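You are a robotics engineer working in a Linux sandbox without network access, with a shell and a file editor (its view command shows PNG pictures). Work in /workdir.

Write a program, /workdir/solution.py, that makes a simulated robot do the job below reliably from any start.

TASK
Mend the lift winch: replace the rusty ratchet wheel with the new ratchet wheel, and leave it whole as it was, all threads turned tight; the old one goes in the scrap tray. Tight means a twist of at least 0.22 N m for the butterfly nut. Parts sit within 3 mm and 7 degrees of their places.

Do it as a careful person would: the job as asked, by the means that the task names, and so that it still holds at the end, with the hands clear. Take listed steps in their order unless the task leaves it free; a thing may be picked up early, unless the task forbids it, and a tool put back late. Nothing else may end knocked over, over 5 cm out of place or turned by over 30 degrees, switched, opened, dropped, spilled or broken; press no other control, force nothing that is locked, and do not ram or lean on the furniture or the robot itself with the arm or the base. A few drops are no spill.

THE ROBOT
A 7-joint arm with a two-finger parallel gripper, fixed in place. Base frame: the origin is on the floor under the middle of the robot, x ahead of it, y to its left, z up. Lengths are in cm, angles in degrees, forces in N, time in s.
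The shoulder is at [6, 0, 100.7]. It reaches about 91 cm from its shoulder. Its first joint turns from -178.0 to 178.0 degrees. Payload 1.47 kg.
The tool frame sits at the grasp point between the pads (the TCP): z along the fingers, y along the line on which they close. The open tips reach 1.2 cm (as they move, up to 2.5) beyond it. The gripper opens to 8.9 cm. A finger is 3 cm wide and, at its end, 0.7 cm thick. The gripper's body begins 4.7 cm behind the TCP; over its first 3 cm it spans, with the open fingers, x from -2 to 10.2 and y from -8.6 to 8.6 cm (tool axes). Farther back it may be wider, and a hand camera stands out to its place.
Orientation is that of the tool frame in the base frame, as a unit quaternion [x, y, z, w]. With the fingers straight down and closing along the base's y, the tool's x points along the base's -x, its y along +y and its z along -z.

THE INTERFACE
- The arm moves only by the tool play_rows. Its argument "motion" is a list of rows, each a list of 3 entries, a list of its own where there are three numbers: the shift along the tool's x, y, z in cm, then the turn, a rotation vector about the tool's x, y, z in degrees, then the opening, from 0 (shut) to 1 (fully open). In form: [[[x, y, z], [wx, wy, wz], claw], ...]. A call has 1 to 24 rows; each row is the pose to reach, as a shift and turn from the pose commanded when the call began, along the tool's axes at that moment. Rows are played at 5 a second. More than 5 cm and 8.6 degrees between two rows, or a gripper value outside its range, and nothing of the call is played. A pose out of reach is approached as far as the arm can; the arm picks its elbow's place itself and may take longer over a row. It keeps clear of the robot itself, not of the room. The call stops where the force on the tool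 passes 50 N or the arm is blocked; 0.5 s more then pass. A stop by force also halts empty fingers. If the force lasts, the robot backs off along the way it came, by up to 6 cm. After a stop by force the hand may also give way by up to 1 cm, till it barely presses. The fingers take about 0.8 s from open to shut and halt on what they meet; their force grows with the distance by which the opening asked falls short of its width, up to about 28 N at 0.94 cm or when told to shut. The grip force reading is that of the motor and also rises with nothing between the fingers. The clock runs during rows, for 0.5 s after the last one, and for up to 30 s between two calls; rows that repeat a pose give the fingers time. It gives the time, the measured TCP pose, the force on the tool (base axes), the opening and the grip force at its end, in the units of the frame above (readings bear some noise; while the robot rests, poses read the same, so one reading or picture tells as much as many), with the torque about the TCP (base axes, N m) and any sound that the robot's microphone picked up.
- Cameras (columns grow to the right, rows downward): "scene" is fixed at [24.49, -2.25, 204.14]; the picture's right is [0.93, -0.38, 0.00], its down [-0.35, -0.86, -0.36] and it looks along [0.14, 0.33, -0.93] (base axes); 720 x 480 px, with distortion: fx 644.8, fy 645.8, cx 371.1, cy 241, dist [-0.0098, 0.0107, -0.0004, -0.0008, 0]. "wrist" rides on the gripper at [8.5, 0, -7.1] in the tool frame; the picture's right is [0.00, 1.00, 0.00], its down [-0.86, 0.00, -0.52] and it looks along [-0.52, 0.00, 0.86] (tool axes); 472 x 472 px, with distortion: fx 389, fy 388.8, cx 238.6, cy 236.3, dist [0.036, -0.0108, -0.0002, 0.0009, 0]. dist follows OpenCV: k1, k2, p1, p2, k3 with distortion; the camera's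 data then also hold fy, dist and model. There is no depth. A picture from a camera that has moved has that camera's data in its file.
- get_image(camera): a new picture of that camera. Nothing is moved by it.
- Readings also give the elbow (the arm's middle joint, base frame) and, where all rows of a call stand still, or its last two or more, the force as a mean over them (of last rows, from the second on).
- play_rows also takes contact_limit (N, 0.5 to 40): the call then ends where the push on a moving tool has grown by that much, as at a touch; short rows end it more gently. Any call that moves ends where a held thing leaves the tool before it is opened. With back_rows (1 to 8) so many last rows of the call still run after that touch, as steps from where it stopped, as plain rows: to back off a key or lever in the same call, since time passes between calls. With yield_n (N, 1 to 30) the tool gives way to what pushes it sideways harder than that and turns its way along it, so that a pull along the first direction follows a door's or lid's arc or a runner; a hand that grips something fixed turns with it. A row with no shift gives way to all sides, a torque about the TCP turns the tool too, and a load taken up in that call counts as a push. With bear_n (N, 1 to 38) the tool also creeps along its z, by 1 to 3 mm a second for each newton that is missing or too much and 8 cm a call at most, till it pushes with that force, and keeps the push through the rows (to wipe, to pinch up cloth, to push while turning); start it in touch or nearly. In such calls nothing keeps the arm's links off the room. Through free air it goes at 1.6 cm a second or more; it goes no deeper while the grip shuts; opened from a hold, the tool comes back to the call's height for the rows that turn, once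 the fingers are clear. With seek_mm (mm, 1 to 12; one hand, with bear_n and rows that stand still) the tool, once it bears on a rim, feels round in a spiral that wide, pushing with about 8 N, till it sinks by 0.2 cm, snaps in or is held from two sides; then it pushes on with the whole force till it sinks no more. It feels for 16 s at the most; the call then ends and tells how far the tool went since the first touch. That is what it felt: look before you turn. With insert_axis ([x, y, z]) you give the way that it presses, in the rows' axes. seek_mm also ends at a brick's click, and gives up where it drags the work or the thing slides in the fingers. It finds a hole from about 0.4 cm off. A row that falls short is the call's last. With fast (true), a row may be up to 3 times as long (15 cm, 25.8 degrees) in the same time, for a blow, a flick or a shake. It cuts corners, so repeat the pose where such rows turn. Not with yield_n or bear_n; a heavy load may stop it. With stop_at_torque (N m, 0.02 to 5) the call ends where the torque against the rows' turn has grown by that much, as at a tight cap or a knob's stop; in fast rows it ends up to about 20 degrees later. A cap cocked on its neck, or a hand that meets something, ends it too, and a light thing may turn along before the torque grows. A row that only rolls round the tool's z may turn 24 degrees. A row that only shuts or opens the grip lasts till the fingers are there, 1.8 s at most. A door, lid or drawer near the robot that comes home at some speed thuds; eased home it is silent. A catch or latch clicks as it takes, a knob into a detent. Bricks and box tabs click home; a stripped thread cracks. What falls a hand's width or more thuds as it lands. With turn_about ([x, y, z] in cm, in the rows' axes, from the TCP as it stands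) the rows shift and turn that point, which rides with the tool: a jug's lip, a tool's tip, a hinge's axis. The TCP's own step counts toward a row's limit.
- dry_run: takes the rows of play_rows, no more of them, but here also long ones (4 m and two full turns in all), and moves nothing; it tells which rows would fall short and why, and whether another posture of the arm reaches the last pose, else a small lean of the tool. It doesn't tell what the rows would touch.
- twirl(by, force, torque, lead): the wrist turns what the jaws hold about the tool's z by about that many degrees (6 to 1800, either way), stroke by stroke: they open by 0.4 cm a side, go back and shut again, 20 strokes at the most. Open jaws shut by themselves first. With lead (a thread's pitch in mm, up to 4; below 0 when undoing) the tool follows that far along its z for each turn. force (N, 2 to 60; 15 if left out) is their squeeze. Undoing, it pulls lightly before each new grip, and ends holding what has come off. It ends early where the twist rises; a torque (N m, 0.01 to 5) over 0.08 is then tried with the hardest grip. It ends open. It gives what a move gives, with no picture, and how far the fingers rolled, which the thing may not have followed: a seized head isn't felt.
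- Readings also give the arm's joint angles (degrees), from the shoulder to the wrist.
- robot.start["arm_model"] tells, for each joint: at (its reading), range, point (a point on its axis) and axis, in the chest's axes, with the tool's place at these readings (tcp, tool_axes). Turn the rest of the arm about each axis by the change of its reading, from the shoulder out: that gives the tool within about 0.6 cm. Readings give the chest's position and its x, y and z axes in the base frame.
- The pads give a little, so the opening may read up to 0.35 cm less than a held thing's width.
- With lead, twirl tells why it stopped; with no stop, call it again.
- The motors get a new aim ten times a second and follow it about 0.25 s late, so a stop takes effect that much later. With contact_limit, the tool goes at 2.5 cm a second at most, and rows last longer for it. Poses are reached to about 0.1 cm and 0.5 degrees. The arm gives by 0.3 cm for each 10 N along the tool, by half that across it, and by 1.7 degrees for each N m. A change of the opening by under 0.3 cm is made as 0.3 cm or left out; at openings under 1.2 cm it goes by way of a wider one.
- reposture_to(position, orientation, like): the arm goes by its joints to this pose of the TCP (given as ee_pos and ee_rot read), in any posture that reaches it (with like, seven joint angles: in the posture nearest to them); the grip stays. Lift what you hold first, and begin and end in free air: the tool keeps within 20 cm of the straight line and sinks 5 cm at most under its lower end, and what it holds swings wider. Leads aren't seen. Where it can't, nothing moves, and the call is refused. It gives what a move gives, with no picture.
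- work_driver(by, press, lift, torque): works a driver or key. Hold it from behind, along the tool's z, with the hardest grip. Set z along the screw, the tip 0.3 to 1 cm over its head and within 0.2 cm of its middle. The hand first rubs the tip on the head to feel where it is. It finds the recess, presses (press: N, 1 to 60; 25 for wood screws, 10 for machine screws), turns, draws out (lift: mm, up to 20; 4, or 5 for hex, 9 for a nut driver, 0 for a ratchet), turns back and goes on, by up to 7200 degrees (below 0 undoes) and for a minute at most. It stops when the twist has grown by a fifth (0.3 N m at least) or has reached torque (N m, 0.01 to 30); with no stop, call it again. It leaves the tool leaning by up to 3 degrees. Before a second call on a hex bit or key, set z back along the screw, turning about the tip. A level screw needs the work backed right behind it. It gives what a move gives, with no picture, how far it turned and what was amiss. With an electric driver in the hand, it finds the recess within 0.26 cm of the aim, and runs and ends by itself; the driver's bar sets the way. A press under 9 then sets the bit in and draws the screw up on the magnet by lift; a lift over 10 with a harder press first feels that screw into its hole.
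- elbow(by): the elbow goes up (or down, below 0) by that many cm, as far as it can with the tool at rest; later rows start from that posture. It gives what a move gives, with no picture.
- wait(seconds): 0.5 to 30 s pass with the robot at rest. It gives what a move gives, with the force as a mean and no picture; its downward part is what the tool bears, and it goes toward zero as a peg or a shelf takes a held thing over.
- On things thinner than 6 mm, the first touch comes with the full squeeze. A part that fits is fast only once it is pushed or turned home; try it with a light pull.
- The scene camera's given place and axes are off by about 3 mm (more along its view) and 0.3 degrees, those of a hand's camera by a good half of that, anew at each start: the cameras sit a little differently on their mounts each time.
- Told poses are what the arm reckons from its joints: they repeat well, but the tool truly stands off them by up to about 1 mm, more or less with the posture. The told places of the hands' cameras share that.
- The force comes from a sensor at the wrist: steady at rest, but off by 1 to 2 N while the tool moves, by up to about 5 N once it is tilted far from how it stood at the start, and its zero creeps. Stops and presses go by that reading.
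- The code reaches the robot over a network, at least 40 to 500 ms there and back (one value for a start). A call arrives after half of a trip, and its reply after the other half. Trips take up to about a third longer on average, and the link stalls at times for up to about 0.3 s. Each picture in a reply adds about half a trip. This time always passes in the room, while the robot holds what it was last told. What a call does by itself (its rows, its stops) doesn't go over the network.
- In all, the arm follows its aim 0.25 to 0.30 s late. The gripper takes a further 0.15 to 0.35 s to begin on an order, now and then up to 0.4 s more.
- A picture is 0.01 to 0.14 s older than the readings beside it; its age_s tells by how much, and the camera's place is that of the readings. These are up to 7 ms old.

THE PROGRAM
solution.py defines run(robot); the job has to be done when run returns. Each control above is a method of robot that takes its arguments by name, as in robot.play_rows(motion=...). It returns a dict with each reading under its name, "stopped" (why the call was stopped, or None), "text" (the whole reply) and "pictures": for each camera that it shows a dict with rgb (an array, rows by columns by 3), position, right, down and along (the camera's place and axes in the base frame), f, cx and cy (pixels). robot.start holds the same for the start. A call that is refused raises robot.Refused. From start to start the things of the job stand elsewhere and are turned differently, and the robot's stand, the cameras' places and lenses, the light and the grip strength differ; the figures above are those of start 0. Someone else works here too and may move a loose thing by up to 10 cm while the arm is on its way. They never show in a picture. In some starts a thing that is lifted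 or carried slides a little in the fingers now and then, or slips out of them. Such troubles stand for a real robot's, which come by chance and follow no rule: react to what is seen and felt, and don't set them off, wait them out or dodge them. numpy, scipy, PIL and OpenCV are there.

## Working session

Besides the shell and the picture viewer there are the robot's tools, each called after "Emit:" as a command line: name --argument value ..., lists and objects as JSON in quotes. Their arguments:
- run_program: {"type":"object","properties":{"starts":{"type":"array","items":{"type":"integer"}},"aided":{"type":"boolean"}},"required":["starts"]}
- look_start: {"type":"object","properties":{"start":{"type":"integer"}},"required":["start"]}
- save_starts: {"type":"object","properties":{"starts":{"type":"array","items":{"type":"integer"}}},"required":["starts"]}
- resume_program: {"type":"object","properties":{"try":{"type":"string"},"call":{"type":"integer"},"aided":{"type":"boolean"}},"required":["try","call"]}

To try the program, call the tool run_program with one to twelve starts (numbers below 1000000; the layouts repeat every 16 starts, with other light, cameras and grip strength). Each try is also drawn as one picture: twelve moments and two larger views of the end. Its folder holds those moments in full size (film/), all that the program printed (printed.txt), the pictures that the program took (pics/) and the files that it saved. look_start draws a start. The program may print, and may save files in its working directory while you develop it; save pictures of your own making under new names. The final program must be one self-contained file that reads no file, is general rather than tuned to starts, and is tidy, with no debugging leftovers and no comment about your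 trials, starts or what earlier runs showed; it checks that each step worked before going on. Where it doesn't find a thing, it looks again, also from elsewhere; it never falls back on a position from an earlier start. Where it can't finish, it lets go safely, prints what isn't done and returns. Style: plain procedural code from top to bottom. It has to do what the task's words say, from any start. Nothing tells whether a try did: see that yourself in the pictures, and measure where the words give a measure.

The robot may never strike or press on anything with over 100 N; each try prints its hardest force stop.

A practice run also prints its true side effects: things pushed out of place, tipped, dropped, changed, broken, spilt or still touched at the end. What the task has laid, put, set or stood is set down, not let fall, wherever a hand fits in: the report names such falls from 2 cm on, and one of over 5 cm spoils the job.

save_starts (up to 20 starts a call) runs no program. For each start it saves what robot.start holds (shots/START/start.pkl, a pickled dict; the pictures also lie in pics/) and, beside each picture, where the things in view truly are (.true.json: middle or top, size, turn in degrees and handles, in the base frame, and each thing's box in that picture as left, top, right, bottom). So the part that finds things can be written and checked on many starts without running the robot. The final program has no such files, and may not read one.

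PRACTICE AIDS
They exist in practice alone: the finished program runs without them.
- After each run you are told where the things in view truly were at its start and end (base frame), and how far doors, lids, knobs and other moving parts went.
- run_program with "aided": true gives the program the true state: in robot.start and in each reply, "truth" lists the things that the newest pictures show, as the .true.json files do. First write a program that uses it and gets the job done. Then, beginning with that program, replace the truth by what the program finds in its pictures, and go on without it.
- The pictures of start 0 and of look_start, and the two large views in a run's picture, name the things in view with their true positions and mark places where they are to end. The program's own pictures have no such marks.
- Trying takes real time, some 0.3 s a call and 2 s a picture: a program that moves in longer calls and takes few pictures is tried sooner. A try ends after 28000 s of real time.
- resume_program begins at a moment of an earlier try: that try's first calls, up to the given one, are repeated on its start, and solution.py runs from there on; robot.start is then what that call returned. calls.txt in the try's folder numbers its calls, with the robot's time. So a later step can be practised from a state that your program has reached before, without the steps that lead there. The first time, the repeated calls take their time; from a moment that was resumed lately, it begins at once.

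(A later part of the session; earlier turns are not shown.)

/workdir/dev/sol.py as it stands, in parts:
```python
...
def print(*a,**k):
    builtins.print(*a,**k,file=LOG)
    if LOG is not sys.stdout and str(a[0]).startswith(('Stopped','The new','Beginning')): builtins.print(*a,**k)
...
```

View /workdir/runs/014_start21/film.png

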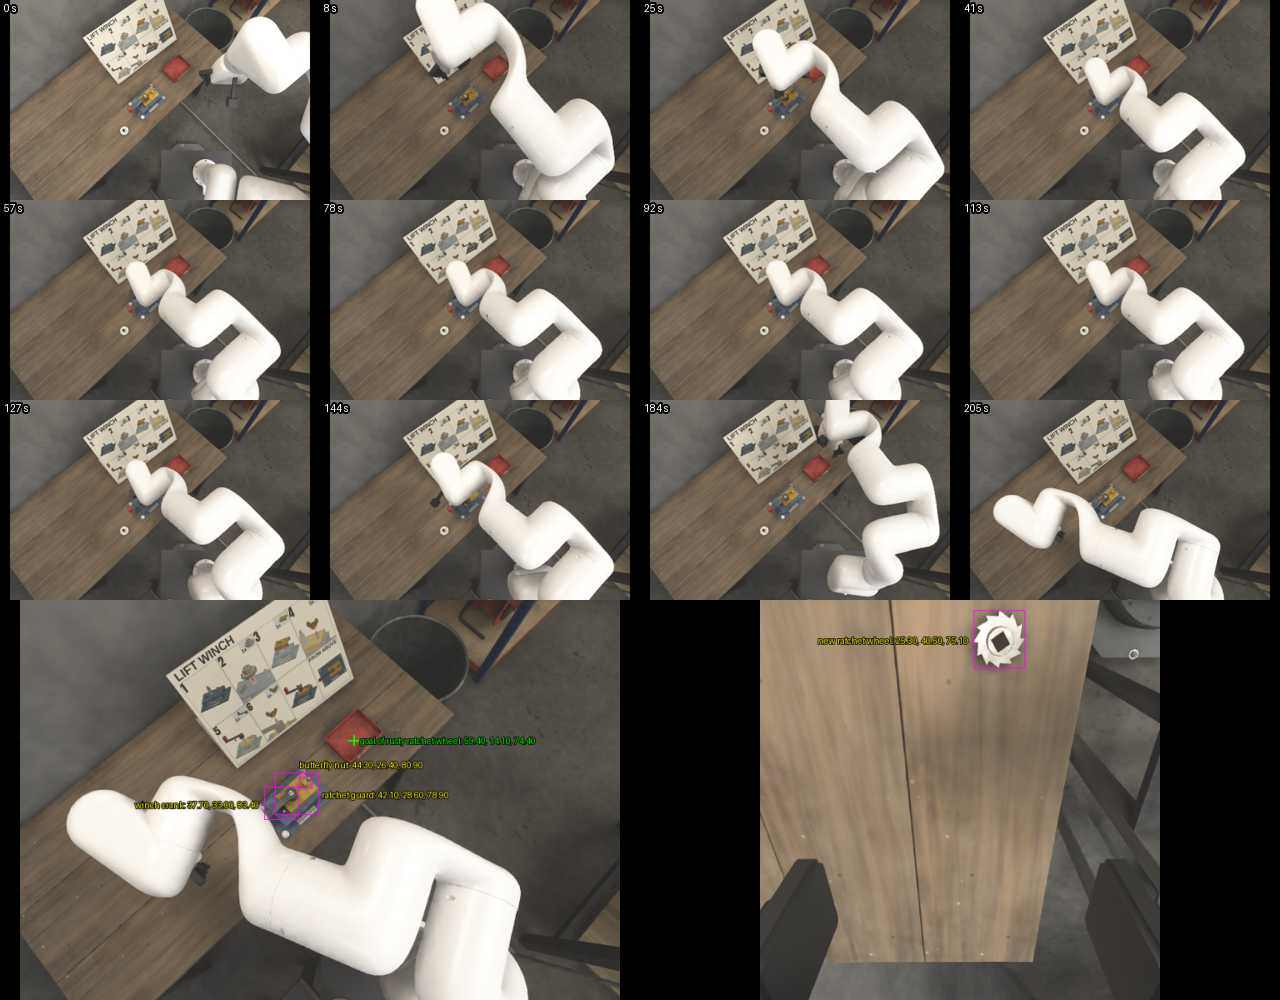

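View /workdir/runs/014_start22/film.png

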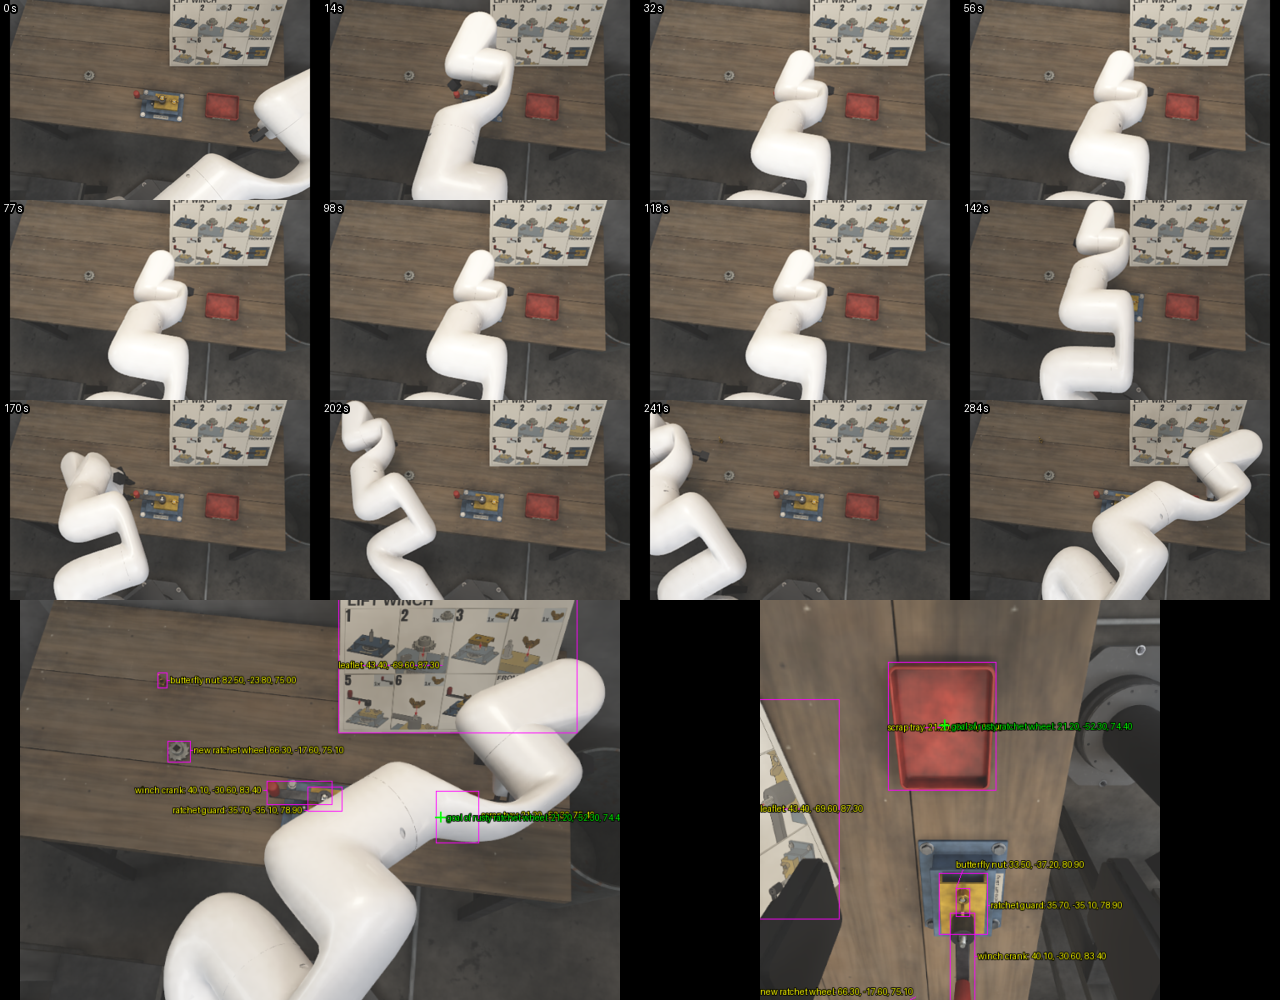

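```bash
cd /workdir; grep -n -A14 'left the tool' runs/014_start16/log.txt | cut -c1-220; grep -n -A6 'left the tool' runs/014_start22/log.txt | cut -c1-220;  grep -n -A6 'left the tool' runs/014_start21/log.txt | cut -c1-220
```

```text
31:   !! 135.2 stopped in row 9: the held thing left the tool; the commanded pose is now the measured one
32-Beginning the step anew: the crank's nut slipped out of the fingers.
33-eased [34.8, 38.2, 36.2, 79.8, -23.1, 69.5, -68.7] t=139.9 p=[36.97,54.21,98.04] yaw=141.9 F=[-0.1,0.2,0.3] T=[-0.03,-0.01,0.01] op=2.0 j=[59,32,2,72,-1,77,-81]
34-   [v07] t=141.7
35-hunt crank's nut [67.8  41.15 74.03] ypr [159.4   0.    0. ] 0.56 [([40.7, 37.0, 80.9], -45.0, 0), ([37.1, 50.7, 75.0], -39.0, 0)]
36-   [v08] t=145.7
37-hunt crank's nut [37.1  50.77 74.03] ypr [141.5   0.    0. ] 0.89 [([40.7, 37.0, 80.9], -45.0, 0), ([37.1, 50.7, 75.0], -39.0, 0)]
38-pinch crank's nut [36.9  50.52 77.18] ypr [ 51.5  12.  180. ] 3.68 in hand [ 0.73 -0.    1.87] [0. 0.] -7
39-   [v09] t=148.4
40-close crank's nut 0 [37.14 50.78 74.03] ypr [141.4   0.    0. ] 0.69 [([40.7, 37.0, 80.9], -45.0, 0), ([37.1, 50.7, 75.0], -39.0, 0)]
41-draw crank's nut t=156.0 p=[36.9,50.55,77.17] yaw=51.5 F=[-0.2,-0.3,0.3] T=[0.03,-0.06,0.0] op=3.63 j=[63,47,-6,80,7,66,3]
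42-   [v10] t=161.1
43-held crank's nut was [0.98 0.   2.89] ypr [-90.    0.  167.9] now [0.96 0.   3.03] ypr [-90.7   0.  168. ] 0.75 [([40.7, 37.0, 80.9], -45.0, 0), ([32.8, 58.3, 81.0], -39.0, 1)]
44-still free 125 0
45-lay crank's nut True -0.034804962468328426 [([40.7, 37.0, 80.9], -45.0, 0), ([32.9, 58.3, 75.1], -39.0, 1)]
--
103:   !! 402.9 stopped in row 7: the held thing left the tool; the commanded pose is now the measured one
104-Beginning the step anew: the ratchet guard slipped out of the fingers.
105-   [v22] t=406.2
106-hunt ratchet guard [25.82 70.67 74.03] ypr [-52.3   0.    0. ] 0.97 [([26.9, 69.4, 74.9], -52.0, 0)]
107-   [v23] t=408.7
108-close ratchet guard 0 [25.99 70.77 74.03] ypr [-52.5   0.    0. ] 0.98 [([26.9, 69.4, 74.9], -52.0, 0)]
109-   [v24] t=411.2
110-close ratchet guard 0 [25.87 70.7  74.03] ypr [-52.4   0.    0. ] 0.95 [([26.9, 69.4, 74.9], -52.0, 0)]
111-draw ratchet guard t=418.1 p=[26.89,69.39,76.5] yaw=127.7 F=[0.1,0.7,0.4] T=[-0.06,-0.08,0.03] op=5.81 j=[72,78,7,25,-7,77,-53]
112-   [v25] t=427.3
113-held ratchet guard was [ 1.63 -0.    2.5 ] ypr [180.    0.1 180. ] now [1.64 0.05 2.5 ] ypr [-179.9    0.1  180. ] 0.9 [([38.7, 39.2, 86.4], -45.0, 0)]
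114-feel ratchet guard 0 [0. 0. 0.] -0.03 err [0.04 0.07] t=432.6 p=[38.69,39.21,80.5] yaw=134.8 F=[-0.4,0.1,0.8] T=[-0.06,0.0,0.02] op=5.81 j=[53,21,-3,119,2,40,-86] [([38.7, 39.2, 79.0], -45.0, 0)]
115-   [v26] t=434.9
116-seated ratchet guard [-0.03  0.08 -0.01] ypr [-0.3 -0.1 -0.3] 0.94 [([38.6, 39.2, 78.9], -45.0, 0)]
117-===== install guard's nut 434.9
31:   !! 141.5 stopped in row 9: the held thing left the tool; the commanded pose is now the measured one
32-Beginning the step anew: the crank's nut slipped out of the fingers.
33-   [v07] t=144.2
34-hunt crank's nut [ 30.69 -41.63  74.04] ypr [121.9   0.    0. ] 0.52 [([33.5, -37.2, 80.9], -135.0, 0), ([47.0, -26.3, 74.8], -39.0, 90)]
35-   [v08] t=148.2
36-hunt crank's nut [ 47.06 -26.74  74.04] ypr [-18.4   0.    0. ] 0.52 [([33.5, -37.2, 80.9], -135.0, 0), ([47.0, -26.3, 74.8], -39.0, 90)]
37-   [v09] t=152.1
32:   !! 141.1 stopped in row 2: the held thing left the tool; the commanded pose is now the measured one
33-   !! 142.3 heard: thud
34-Beginning the step anew: the crank's nut slipped out of the fingers.
35-   [v07] t=144.2
36-hunt crank's nut [45.94 22.47 73.99] ypr [11.6  0.   0. ] 0.44 [([44.3, 26.4, 80.9], -45.0, 0), ([72.9, 2.7, 1.0], 139.0, 0)]
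37-   [v08] t=148.2
38-hunt crank's nut None 0.0 [([44.3, 26.4, 80.9], -45.0, 0), ([72.9, 2.7, 1.0], 139.0, 0)]
```

```bash
cd /workdir; sed -n 37,75p runs/014_start22/log.txt | cut -c1-260; sed -n 48,90p runs/014_start22/plays.txt | cut -c1-260
```

```text
   [v09] t=152.1
hunt crank's nut [ 46.95 -26.5   74.04] ypr [-53.6   0.    0. ] 0.66 [([33.5, -37.2, 80.9], -135.0, 0), ([47.0, -26.3, 74.8], -39.0, 90)]
pinch crank's nut [ 47.04 -26.44  77.22] ypr [ 36.4  25.  180. ] 3.68 in hand [0.75 0.   1.86] [0. 0.] -5
   [v10] t=160.3
close crank's nut 0 [ 20.58 -50.66  74.04] ypr [71.7  0.   0. ] 0.58 [([33.5, -37.2, 80.9], -135.0, 0), ([47.0, -26.3, 74.8], -39.0, 90)]
askew crank's nut [ 46.45 -27.1   74.87] ypr [142.1 -12.7  91. ] 0.85 [([33.5, -37.2, 80.9], -135.0, 0), ([47.0, -26.3, 74.8], -39.0, 90)]
pinch crank's nut [ 47.34 -25.94  77.12] ypr [ 52.1  33.  180. ] 3.68 in hand [0.99 0.   2.06] [1.2 9.9] 2
   [v11] t=169.9
close crank's nut 4 [ 46.44 -27.09  74.84] ypr [142.1 -11.1  90.9] 0.82 [([33.5, -37.2, 80.9], -135.0, 0), ([47.0, -26.3, 74.8], -39.0, 90)]
draw crank's nut t=177.9 p=[47.37,-26.03,76.99] yaw=50.6 F=[-0.9,-1.4,2.9] T=[0.19,-0.09,0.02] op=3.64 j=[-20,28,0,116,-41,52,-41]
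   [v12] t=190.2
held crank's nut was [-0.19  0.01  2.46] ypr [ -96.9   10.7 -122. ] now [-0.22  0.02  2.46] ypr [ -96.    10.7 -122. ] 0.75 [([33.5, -37.2, 80.9], -135.0, 0), ([79.9, -16.1, 82.2], -19.0, 2)]
still free 0 0
lay crank's nut True -0.12520706669130277 [([33.5, -37.2, 80.9], -135.0, 0), ([79.9, -16.2, 76.2], -13.0, 4)]
   [v13] t=201.7
close crank's nut 0 [ 80.09 -16.26  74.04] ypr [168.7   0.    0. ] 0.82 [([33.5, -37.2, 80.9], -135.0, 0), ([80.0, -16.3, 75.0], -11.0, 0)]
   !! 203.3 out of reach, approached as far as the arm can: row 2 (row 2: the arm is stretched; short by 2.3 cm and 3.0 degrees)
   !! 204.3 out of reach, approached as far as the arm can: row 2 (row 2: the arm is stretched; short by 0.5 cm and 0.0 degrees)
no grip crank's nut False t=205.6 p=[76.53,-15.47,82.1] yaw=-16.1 F=[-0.6,0.1,0.2] T=[-0.01,-0.1,0.0] op=0.0 j=[-10,74,-12,25,11,82,1]
   [v14] t=211.1
hunt crank's nut None 0.0 [([33.5, -37.2, 80.9], -135.0, 0), ([80.0, -16.3, 75.0], -11.0, 0)]
   [v15] t=215.3
hunt crank's nut None 0.0 [([33.5, -37.2, 80.9], -135.0, 0), ([80.0, -16.3, 75.0], -11.0, 0)]
   [v16] t=218.8
hunt crank's nut None 0.0 [([33.5, -37.2, 80.9], -135.0, 0), ([80.0, -16.3, 75.0], -11.0, 0)]
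askew crank's nut [ 80.16 -16.35  73.98] ypr [168.9   0.4   0.3] 0.91 [([33.5, -37.2, 80.9], -135.0, 0), ([80.0, -16.3, 75.0], -11.0, 0)]
   [v17] t=225.4
close crank's nut 4 [ 80.07 -16.32  74.04] ypr [168.4  -1.7   0.7] 0.88 [([33.5, -37.2, 80.9], -135.0, 0), ([80.0, -16.3, 75.0], -11.0, 0)]
   !! 227.2 out of reach, approached as far as the arm can: row 1 (row 1: the arm is stretched; short by 0.6 cm and 0.0 degrees)
   !! 228.2 out of reach, approached as far as the arm can: row 2 (row 2: the arm is stretched; short by 0.5 cm and 0.0 degrees)
no grip crank's nut False t=229.5 p=[76.38,-15.49,82.44] yaw=-11.3 F=[-0.7,-0.1,0.4] T=[0.01,-0.12,-0.02] op=0.0 j=[-11,73,-7,25,7,82,-3]
   [v18] t=234.2
hunt crank's nut None 0.0 [([33.5, -37.2, 80.9], -135.0, 0), ([82.5, -23.8, 75.0], -12.0, 0)]
   [v19] t=237.7
hunt crank's nut None 0.0 [([33.5, -37.2, 80.9], -135.0, 0), ([82.5, -23.8, 75.0], -12.0, 0)]
   [v20] t=241.1
hunt crank's nut None 0.0 [([33.5, -37.2, 80.9], -135.0, 0), ([82.5, -23.8, 75.0], -12.0, 0)]
askew crank's nut None 0.0 [([33.5, -37.2, 80.9], -135.0, 0), ([82.5, -23.8, 75.0], -12.0, 0)]
   [v21] t=243.2
4 {} t=144.2 p=[46.07,-28.88,96.03] yaw=44.9 F=[-0.4,-0.1,0.2] T=[0.01,-0.06,-0.01] op=8.88 j=[-32,5,-3,112,0,63,-81] err=[ 0.01 -0.02 -0.01] load=None []
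13 {} t=148.2 p=[46.11,-33.15,95.96] yaw=-45.2 F=[-0.5,0.4,0.1] T=[-0.04,-0.07,0.01] op=8.88 j=[-30,10,-11,106,2,64,4] err=[ 0.05 -0.05 -0.08] load=None []
13 {} t=152.1 p=[41.8,-33.11,96.06] yaw=-135.2 F=[-0.2,0.0,0.1] T=[0.0,-0.03,-0.01] op=8.88 j=[-26,4,-18,114,2,62,91] err=[-0.02 -0.01  0.02] load=None []
24 {} t=158.8 p=[46.82,-26.69,89.34] yaw=29.6 F=[-0.7,0.0,0.1] T=[0.0,-0.11,0.02] op=5.29 j=[-23,18,-2,106,-20,72,-45] err=[-0.01  0.02  0.02] load=None []
4 {} t=160.3 p=[47.0,-26.4,83.13] yaw=36.2 F=[-0.8,-0.6,0.1] T=[0.08,-0.13,0.01] op=5.29 j=[-25,23,1,111,-25,62,-45] err=[-0.04  0.04 -0.09] load=None []
2 {} t=168.0 p=[47.04,-26.42,90.09] yaw=36.3 F=[-0.7,-0.7,0.2] T=[0.09,-0.13,0.0] op=5.29 j=[-24,17,1,107,-23,71,-49] err=[0.01 0.01 0.05] load=None []
6 {} t=169.9 p=[47.53,-25.84,83.46] yaw=51.9 F=[-0.3,1.0,7.3] T=[0.15,0.12,-0.09] op=5.32 j=[-21,22,2,114,-36,62,-49] err=[0.19 0.1  0.34] load=None []
1 {} t=171.8 p=[47.19,-25.66,82.97] yaw=51.3 F=[-7.8,4.0,16.0] T=[0.2,-0.03,0.01] op=5.68 j=[-20,22,1,115,-38,61,-47] err=[0. 0. 0.] load=None []
15 {'contact_limit': 4} t=175.4 p=[47.43,-26.0,76.82] yaw=50.8 F=[-1.0,-0.8,0.9] T=[0.18,-0.11,0.0] op=5.32 j=[-20,28,0,116,-41,52,-42] err=[0. 0. 0.] load=None ["stopped in row 15: the force on the tool changed by as much as was asked; the commanded pose now 
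1 {} t=176.7 p=[47.37,-26.03,76.99] yaw=50.6 F=[-1.0,-1.2,2.5] T=[0.16,-0.11,0.04] op=3.64 j=[-20,28,0,116,-41,52,-41] err=[ 0.08 -0.12  0.18] load=None ['mean force: [-1.42, -0.63, 2.42]']
3 {} t=177.9 p=[47.37,-26.03,76.99] yaw=50.6 F=[-0.9,-1.4,2.9] T=[0.19,-0.09,0.02] op=3.64 j=[-20,28,0,116,-41,52,-41] err=[ 0.08 -0.12  0.18] load=crank's nut ['mean force: [-1.3, -1.16, 3.41]']
4 {'contact_limit': 9} t=179.4 p=[47.3,-26.01,78.24] yaw=50.6 F=[-0.9,-1.3,0.1] T=[0.18,-0.15,0.0] op=3.64 j=[-20,26,0,117,-41,53,-42] err=[ 0.01 -0.09 -0.02] load=crank's nut []
10 {} t=183.3 p=[47.03,-26.11,92.0] yaw=50.9 F=[-0.8,-1.3,0.1] T=[0.17,-0.12,-0.02] op=3.64 j=[-20,12,1,113,-34,68,-54] err=[-0.26 -0.19 -0.04] load=crank's nut []
24 {} t=188.8 p=[78.82,-17.84,87.39] yaw=59.3 F=[0.1,4.9,1.0] T=[-0.49,0.06,-0.34] op=3.64 j=[-39,70,28,44,36,70,-102] err=[0. 0. 0.] load=crank's nut []
3 {} t=190.2 p=[78.83,-17.85,82.64] yaw=58.4 F=[0.2,4.6,0.5] T=[-0.44,0.05,-0.29] op=3.64 j=[-38,76,27,40,35,69,-103] err=[-0.07  0.02 -0.05] load=crank's nut []
1 {} t=191.4 p=[78.9,-17.83,79.67] yaw=58.2 F=[0.3,4.7,0.4] T=[-0.43,0.05,-0.29] op=3.61 j=[-37,81,27,35,34,70,-104] err=[-0.    0.02 -0.05] load=crank's nut []
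13 {'contact_limit': 3.5} t=194.7 p=[78.9,-17.85,76.59] yaw=58.4 F=[0.1,4.9,1.5] T=[-0.47,0.07,-0.3] op=3.61 j=[-34,90,28,23,32,72,-103] err=[0. 0. 0.] load=crank's nut ["stopped in row 13: the force on the tool changed by as much as was asked; the commanded p
1 {} t=196.1 p=[78.9,-17.85,76.58] yaw=58.3 F=[0.1,4.6,1.1] T=[-0.48,0.06,-0.32] op=5.24 j=[-34,90,28,23,32,72,-103] err=[-0.    0.   -0.01] load=None ['mean force: [0.12, 4.67, 1.11]']
3 {} t=197.5 p=[78.95,-17.92,84.05] yaw=58.3 F=[0.2,4.3,0.9] T=[-0.42,0.05,-0.29] op=5.24 j=[-38,75,27,40,36,70,-102] err=[ 0.05 -0.07  0.01] load=None []
18 {} t=201.7 p=[75.08,-15.1,83.76] yaw=-18.9 F=[-0.6,-0.1,0.2] T=[-0.01,-0.12,-0.01] op=2.04 j=[-5,62,-18,46,16,75,1] err=[-0.    0.    0.02] load=None []
3 {} t=203.3 p=[76.52,-15.45,82.48] yaw=-16.6 F=[-0.4,-0.1,0.4] T=[0.01,-0.08,-0.01] op=2.04 j=[-10,75,-15,22,14,84,2] err=[0. 0. 0.] load=None ['out of reach, approached as far as the arm can: row 2 (row 2: the arm is stretched; short by 2.3 cm and 3.0 degree
15 {'contact_limit': 4} t=204.3 p=[76.53,-15.47,82.12] yaw=-16.1 F=[-0.5,-0.1,0.1] T=[0.01,-0.09,-0.01] op=2.04 j=[-10,74,-12,25,11,82,1] err=[0. 0. 0.] load=None ['out of reach, approached as far as the arm can: row 2 (row 2: the arm is stretched; short by 0.
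1 {} t=205.6 p=[76.53,-15.47,82.1] yaw=-16.1 F=[-0.6,0.1,0.2] T=[-0.01,-0.1,0.0] op=0.0 j=[-10,74,-12,25,11,82,1] err=[ 0.    0.   -0.02] load=None ['mean force: [-0.62, 0.02, 0.24]']
1 {} t=207.0 p=[76.53,-15.47,82.1] yaw=-16.1 F=[-0.6,-0.1,0.3] T=[0.02,-0.1,0.0] op=1.99 j=[-10,74,-12,25,11,82,1] err=[ 0.    0.   -0.02] load=None ['mean force: [-0.6, -0.01, 0.27]']
1 {} t=208.7 p=[75.52,-15.28,83.91] yaw=-16.1 F=[-0.9,-0.1,0.2] T=[0.0,-0.13,-0.02] op=1.99 j=[-8,63,-12,41,11,76,0] err=[-0.05 -0.02 -0.13] load=None []
9 {} t=211.1 p=[71.52,-3.41,95.99] yaw=45.2 F=[-0.5,-0.2,0.3] T=[0.02,-0.11,-0.01] op=8.88 j=[-2,40,-2,61,2,79,-49] err=[ 0.04  0.   -0.05] load=None []
13 {} t=215.3 p=[71.46,-7.63,96.08] yaw=-44.8 F=[-0.6,-0.1,0.3] T=[0.02,-0.12,-0.01] op=8.88 j=[3,42,-17,59,11,81,33] err=[-0.02  0.03  0.04] load=None []
13 {} t=218.8 p=[67.26,-7.65,96.05] yaw=-134.8 F=[-0.6,0.0,0.3] T=[-0.02,-0.12,-0.01] op=8.88 j=[18,34,-35,77,20,75,117] err=[0.02 0.01 0.01] load=None []
18 {} t=225.4 p=[75.31,-15.23,83.73] yaw=-11.1 F=[-1.0,0.1,0.7] T=[-0.02,-0.17,-0.01] op=1.99 j=[-8,61,-10,46,8,73,-4] err=[0.05 0.02 0.05] load=None []
3 {} t=227.2 p=[76.55,-15.46,83.05] yaw=-11.1 F=[-1.4,0.0,1.4] T=[0.01,-0.23,0.0] op=1.99 j=[-11,75,-9,21,9,84,-3] err=[0. 0. 0.] load=None ['out of reach, approached as far as the arm can: row 1 (row 1: the arm is stretched; short by 0.6 cm and 0.0 degrees)']
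17 {'contact_limit': 4} t=228.2 p=[76.38,-15.49,82.47] yaw=-11.3 F=[-0.6,-0.1,0.5] T=[0.0,-0.1,-0.02] op=1.99 j=[-11,73,-7,25,7,82,-3] err=[0. 0. 0.] load=None ['out of reach, approached as far as the arm can: row 2 (row 2: the arm is stretched; short by 0.5 c
1 {} t=229.5 p=[76.38,-15.49,82.44] yaw=-11.3 F=[-0.7,-0.1,0.4] T=[0.01,-0.12,-0.02] op=0.0 j=[-11,73,-7,25,7,82,-3] err=[ 0.    0.   -0.03] load=None ['mean force: [-0.63, -0.16, 0.33]']
1 {} t=230.9 p=[76.38,-15.49,82.45] yaw=-11.3 F=[-0.6,-0.1,0.4] T=[0.01,-0.1,-0.02] op=1.99 j=[-11,73,-7,25,7,82,-3] err=[ 0.    0.   -0.02] load=None ['mean force: [-0.63, -0.2, 0.32]']
1 {} t=231.8 p=[75.3,-15.18,83.67] yaw=-11.1 F=[-0.6,-0.3,-0.9] T=[0.05,-0.11,-0.02] op=1.99 j=[-11,63,-4,42,4,76,-2] err=[-0.12  0.1  -0.37] load=None []
9 {} t=234.2 p=[71.49,-3.34,96.07] yaw=45.1 F=[-0.7,-0.1,0.3] T=[0.01,-0.11,-0.02] op=8.88 j=[-6,40,6,62,-4,78,-46] err=[0.02 0.09 0.03] load=None []
13 {} t=237.7 p=[71.54,-7.68,96.04] yaw=-45.1 F=[-0.7,0.0,0.4] T=[-0.01,-0.12,-0.01] op=8.88 j=[-1,41,-9,60,6,79,36] err=[ 0.07 -0.    0.  ] load=None []
13 {} t=241.1 p=[67.31,-7.64,96.09] yaw=-135.0 F=[-0.7,-0.2,0.1] T=[0.02,-0.12,-0.01] op=8.88 j=[11,32,-25,77,14,74,120] err=[0.09 0.04 0.05] load=None []
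5 {} t=243.2 p=[53.72,-16.86,96.08] yaw=-134.8 F=[-0.7,-0.1,0.3] T=[0.02,-0.13,-0.01] op=8.88 j=[10,8,-31,109,5,63,112] err=[-0.06  0.02  0.04] load=None []
13 {} t=246.6 p=[58.1,-16.91,96.01] yaw=-45.0 F=[-0.8,-0.1,0.3] T=[0.0,-0.14,-0.01] op=8.88 j=[1,16,-21,99,6,66,23] err=[ 0.07 -0.03 -0.03] load=None []
13 {} t=250.1 p=[57.97,-12.65,96.04] yaw=45.2 F=[-0.9,-0.2,0.0] T=[0.02,-0.13,-0.01] op=8.88 j=[-5,13,-10,103,2,65,-60] err=[-0.06 -0.01  0.  ] load=None []
5 {} t=252.1 p=[45.25,-25.37,96.13] yaw=45.0 F=[-0.8,-0.3,-0.2] T=[0.03,-0.13,-0.02] op=8.88 j=[-15,0,-18,118,0,62,-78] err=[-0.05 -0.    0.09] load=None []
13 {} t=255.6 p=[45.31,-29.63,96.1] yaw=-45.0 F=[-0.7,0.0,0.2] T=[0.01,-0.13,-0.01] op=8.88 j=[-16,5,-22,112,2,63,7] err=[ 0.01 -0.02  0.06] load=None []
13 {} t=259.0 p=[41.07,-29.57,96.07] yaw=-134.9 F=[-0.8,-0.2,0.2] T=[0.02,-0.15,-0.01] op=8.88 j=[-16,-2,-24,120,-1,62,95] err=[0.01 0.04 0.03] load=None []
```

```bash
cd /workdir; sed -n 116,131p runs/014_start18/calls.txt | cut -c1-200; ls runs/014_start18 | head -50
```

```text
116 311.8 s get_image
117 318.7 s play_rows
118 319.0 s get_image
119 321.4 s play_rows
120 322.9 s play_rows
121 324.0 s play_rows
122 325.5 s play_rows
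123 328.1 s play_rows
124 330.1 s play_rows
125 332.3 s play_rows
126 333.9 s play_rows
127 334.9 s play_rows
128 336.4 s play_rows
129 338.1 s play_rows
130 339.7 s play_rows
calls.txt
film
film.png
log.txt
map.png
pics
plays.txt
printed.txt
solution.py
v01.jpg
v01.pkl
v02.jpg
v02.pkl
v03.jpg
v03.pkl
v04.jpg
v04.pkl
v05.jpg
v05.pkl
v06.jpg
v06.pkl
v07.jpg
v07.pkl
v08.jpg
v08.pkl
v09.jpg
v09.pkl
v10.jpg
v10.pkl
v11.jpg
v11.pkl
v12.jpg
v12.pkl
```

```bash
cd /workdir; cat > solution.py <<'E'
def run(robot):
    def p(tag,r): print(tag, r['ee_pos'], 'F',r['wrist_force'],'T',r['torque'],'op',r['opening'],'j7',r['joint angles'][6], r['stopped'] and r['stopped'][:70], [ (t['centre'],t['yaw'],t.get('tilt')) for t in r.get('truth',[]) if 'nut' in t['name']][:1], [l for l in r['text'].split('\n') if 'heard' in l])
    p('start',robot.start)
    for k in range(3):
        r=robot.play_rows(motion=[[[0,0,0],[0,0,-1.5*(i+1)],0] for i in range(3)],stop_at_torque=0.15); p('ccw',r)
    r=robot.play_rows(motion=[[[0,0,0],[0,0,3*(i+1)],0] for i in range(4)]); p('back',r)
    r=robot.play_rows(motion=[[[0,0,-0.15*(i+1)],[0,0,0],0] for i in range(6)],contact_limit=4); p('pull',r)
    r=robot.play_rows(motion=[[[0,0,0],[0,0,0],0] for i in range(3)]); p('rest',r)
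    r=robot.play_rows(motion=[[[0,0,0],[0,0,4*(i+1)],0] for i in range(12)],stop_at_torque=0.15); p('cw',r)
    for k in range(3):
        r=robot.play_rows(motion=[[[0,0,0],[0,0,-3*(i+1)],0] for i in range(12)],stop_at_torque=0.15); p('ccw',r)
    r=robot.play_rows(motion=[[[0,0,-0.15*(i+1)],[0,0,0],0] for i in range(6)],contact_limit=4); p('pull',r)
    r=robot.play_rows(motion=[[[0,0,0],[0,0,0],0] for i in range(3)]); p('rest',r)
E
```

```text
(no output)
```

Emit:
resume_program --try "014_start18" --call 123 --aided true

```text
start 18: the program ran to its end; ended at 353 s after 12 calls; force stops 0; side effects: lw nut0 is still touched; picture: runs/015_start18/film.png
truly, at the start (base frame, cm): new ratchet wheel middle [26.8, 48.9, 75.1], turned -24.0 degrees; ratchet guard middle [38.6, 32.1, 78.9], turned -45.0 degrees; winch crank middle [34.2, 36.5, 83.4], turned -45.0 degrees; butterfly nut middle [40.7, 30.0, 80.9], turned -45.0 degrees; butterfly nut middle [37.5, 33.2, 83.9], turned -45.0 degrees; rusty ratchet wheel middle [37.5, 33.2, 79.1], turned -45.0 degrees; scrap top [55.9, 17.7, 74.4], turned -45.0 degrees
truly, at the end (base frame, cm): new ratchet wheel middle [26.8, 48.9, 75.1], turned -24.0 degrees; ratchet guard middle [38.6, 32.1, 78.9], turned -45.0 degrees; winch crank middle [37.2, 49.1, 76.5], turned -45.0 degrees; butterfly nut middle [40.7, 30.0, 82.6], turned -176.0 degrees; butterfly nut middle [47.1, 40.6, 75.0], turned -43.0 degrees; rusty ratchet wheel middle [37.5, 33.2, 79.1], turned -45.0 degrees; scrap top [55.9, 17.7, 74.4], turned -45.0 degrees; scrap tray middle [55.9, 17.7, 75.4], turned -45.0 degrees; leaflet middle [62.1, 52.8, 87.3], turned -41.0 degrees
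start [40.71, 29.99, 84.42] F [-0.2, -0.7, -0.3] T [0.09, 0.01, 0.0] op 0.4 j7 89.5 None [([40.7, 30.0, 81.7], 133.0, 0)] []
ccw [40.71, 29.99, 84.42] F [0.2, -0.5, -0.2] T [0.06, 0.05, -0.06] op 0.4 j7 87.4 stopped in row 3: the torque grew by the amount asked; the commanded p [([40.7, 30.0, 81.7], 135.0, 0)] []
ccw [40.71, 29.99, 84.42] F [0.1, -0.3, -0.2] T [0.05, 0.04, -0.14] op 0.4 j7 87.3 stopped in row 2: the torque grew by the amount asked; the commanded p [([40.7, 30.0, 81.7], 135.0, 0)] []
ccw [40.71, 29.99, 84.42] F [0.2, -0.4, -0.3] T [0.07, 0.03, -0.06] op 0.4 j7 87.4 stopped in row 3: the torque grew by the amount asked; the commanded p [([40.7, 30.0, 81.7], 135.0, 0)] []
back [40.72, 29.99, 84.41] F [0.3, -0.3, -0.1] T [0.07, 0.07, 0.05] op 0.4 j7 98.9 None [([40.7, 30.0, 81.7], 124.0, 0)] []
pull [40.72, 29.99, 84.41] F [-0.1, -0.6, -0.3] T [0.09, 0.04, 0.03] op 0.4 j7 98.9 stopped in row 3: the force on the tool changed by as much as was aske [([40.7, 30.0, 81.7], 124.0, 0)] []
rest [40.72, 29.99, 84.41] F [0.3, -0.4, -0.2] T [0.07, 0.06, 0.02] op 0.4 j7 98.9 None [([40.7, 30.0, 81.7], 124.0, 0)] []
cw [40.73, 29.99, 84.4] F [0.3, -0.5, -0.2] T [0.07, 0.06, 0.02] op 0.4 j7 146.1 None [([40.7, 30.0, 81.7], 76.0, 0)] []
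ccw [40.72, 29.99, 84.41] F [0.0, -0.5, -0.2] T [0.1, 0.05, 0.0] op 0.4 j7 111.0 None [([40.7, 30.0, 81.7], 111.0, 0)] []
ccw [40.71, 30.0, 84.42] F [-0.1, -0.5, -0.1] T [0.07, 0.01, 0.02] op 0.4 j7 75.3 None [([40.7, 30.0, 81.7], 148.0, 0)] []
ccw [40.74, 29.99, 84.42] F [0.1, -0.6, 0.1] T [0.08, 0.04, 0.01] op 0.4 j7 39.9 None [([40.8, 30.0, 81.7], -176.0, 0)] []
pull [40.72, 29.96, 85.3] F [0.2, -0.5, -0.5] T [0.07, 0.06, 0.01] op 0.4 j7 39.6 None [([40.7, 30.0, 82.6], -176.0, 0)] []
rest [40.72, 29.96, 85.3] F [0.1, -0.6, -0.5] T [0.09, 0.04, 0.01] op 0.4 j7 39.6 None [([40.7, 30.0, 82.6], -176.0, 0)] []
```

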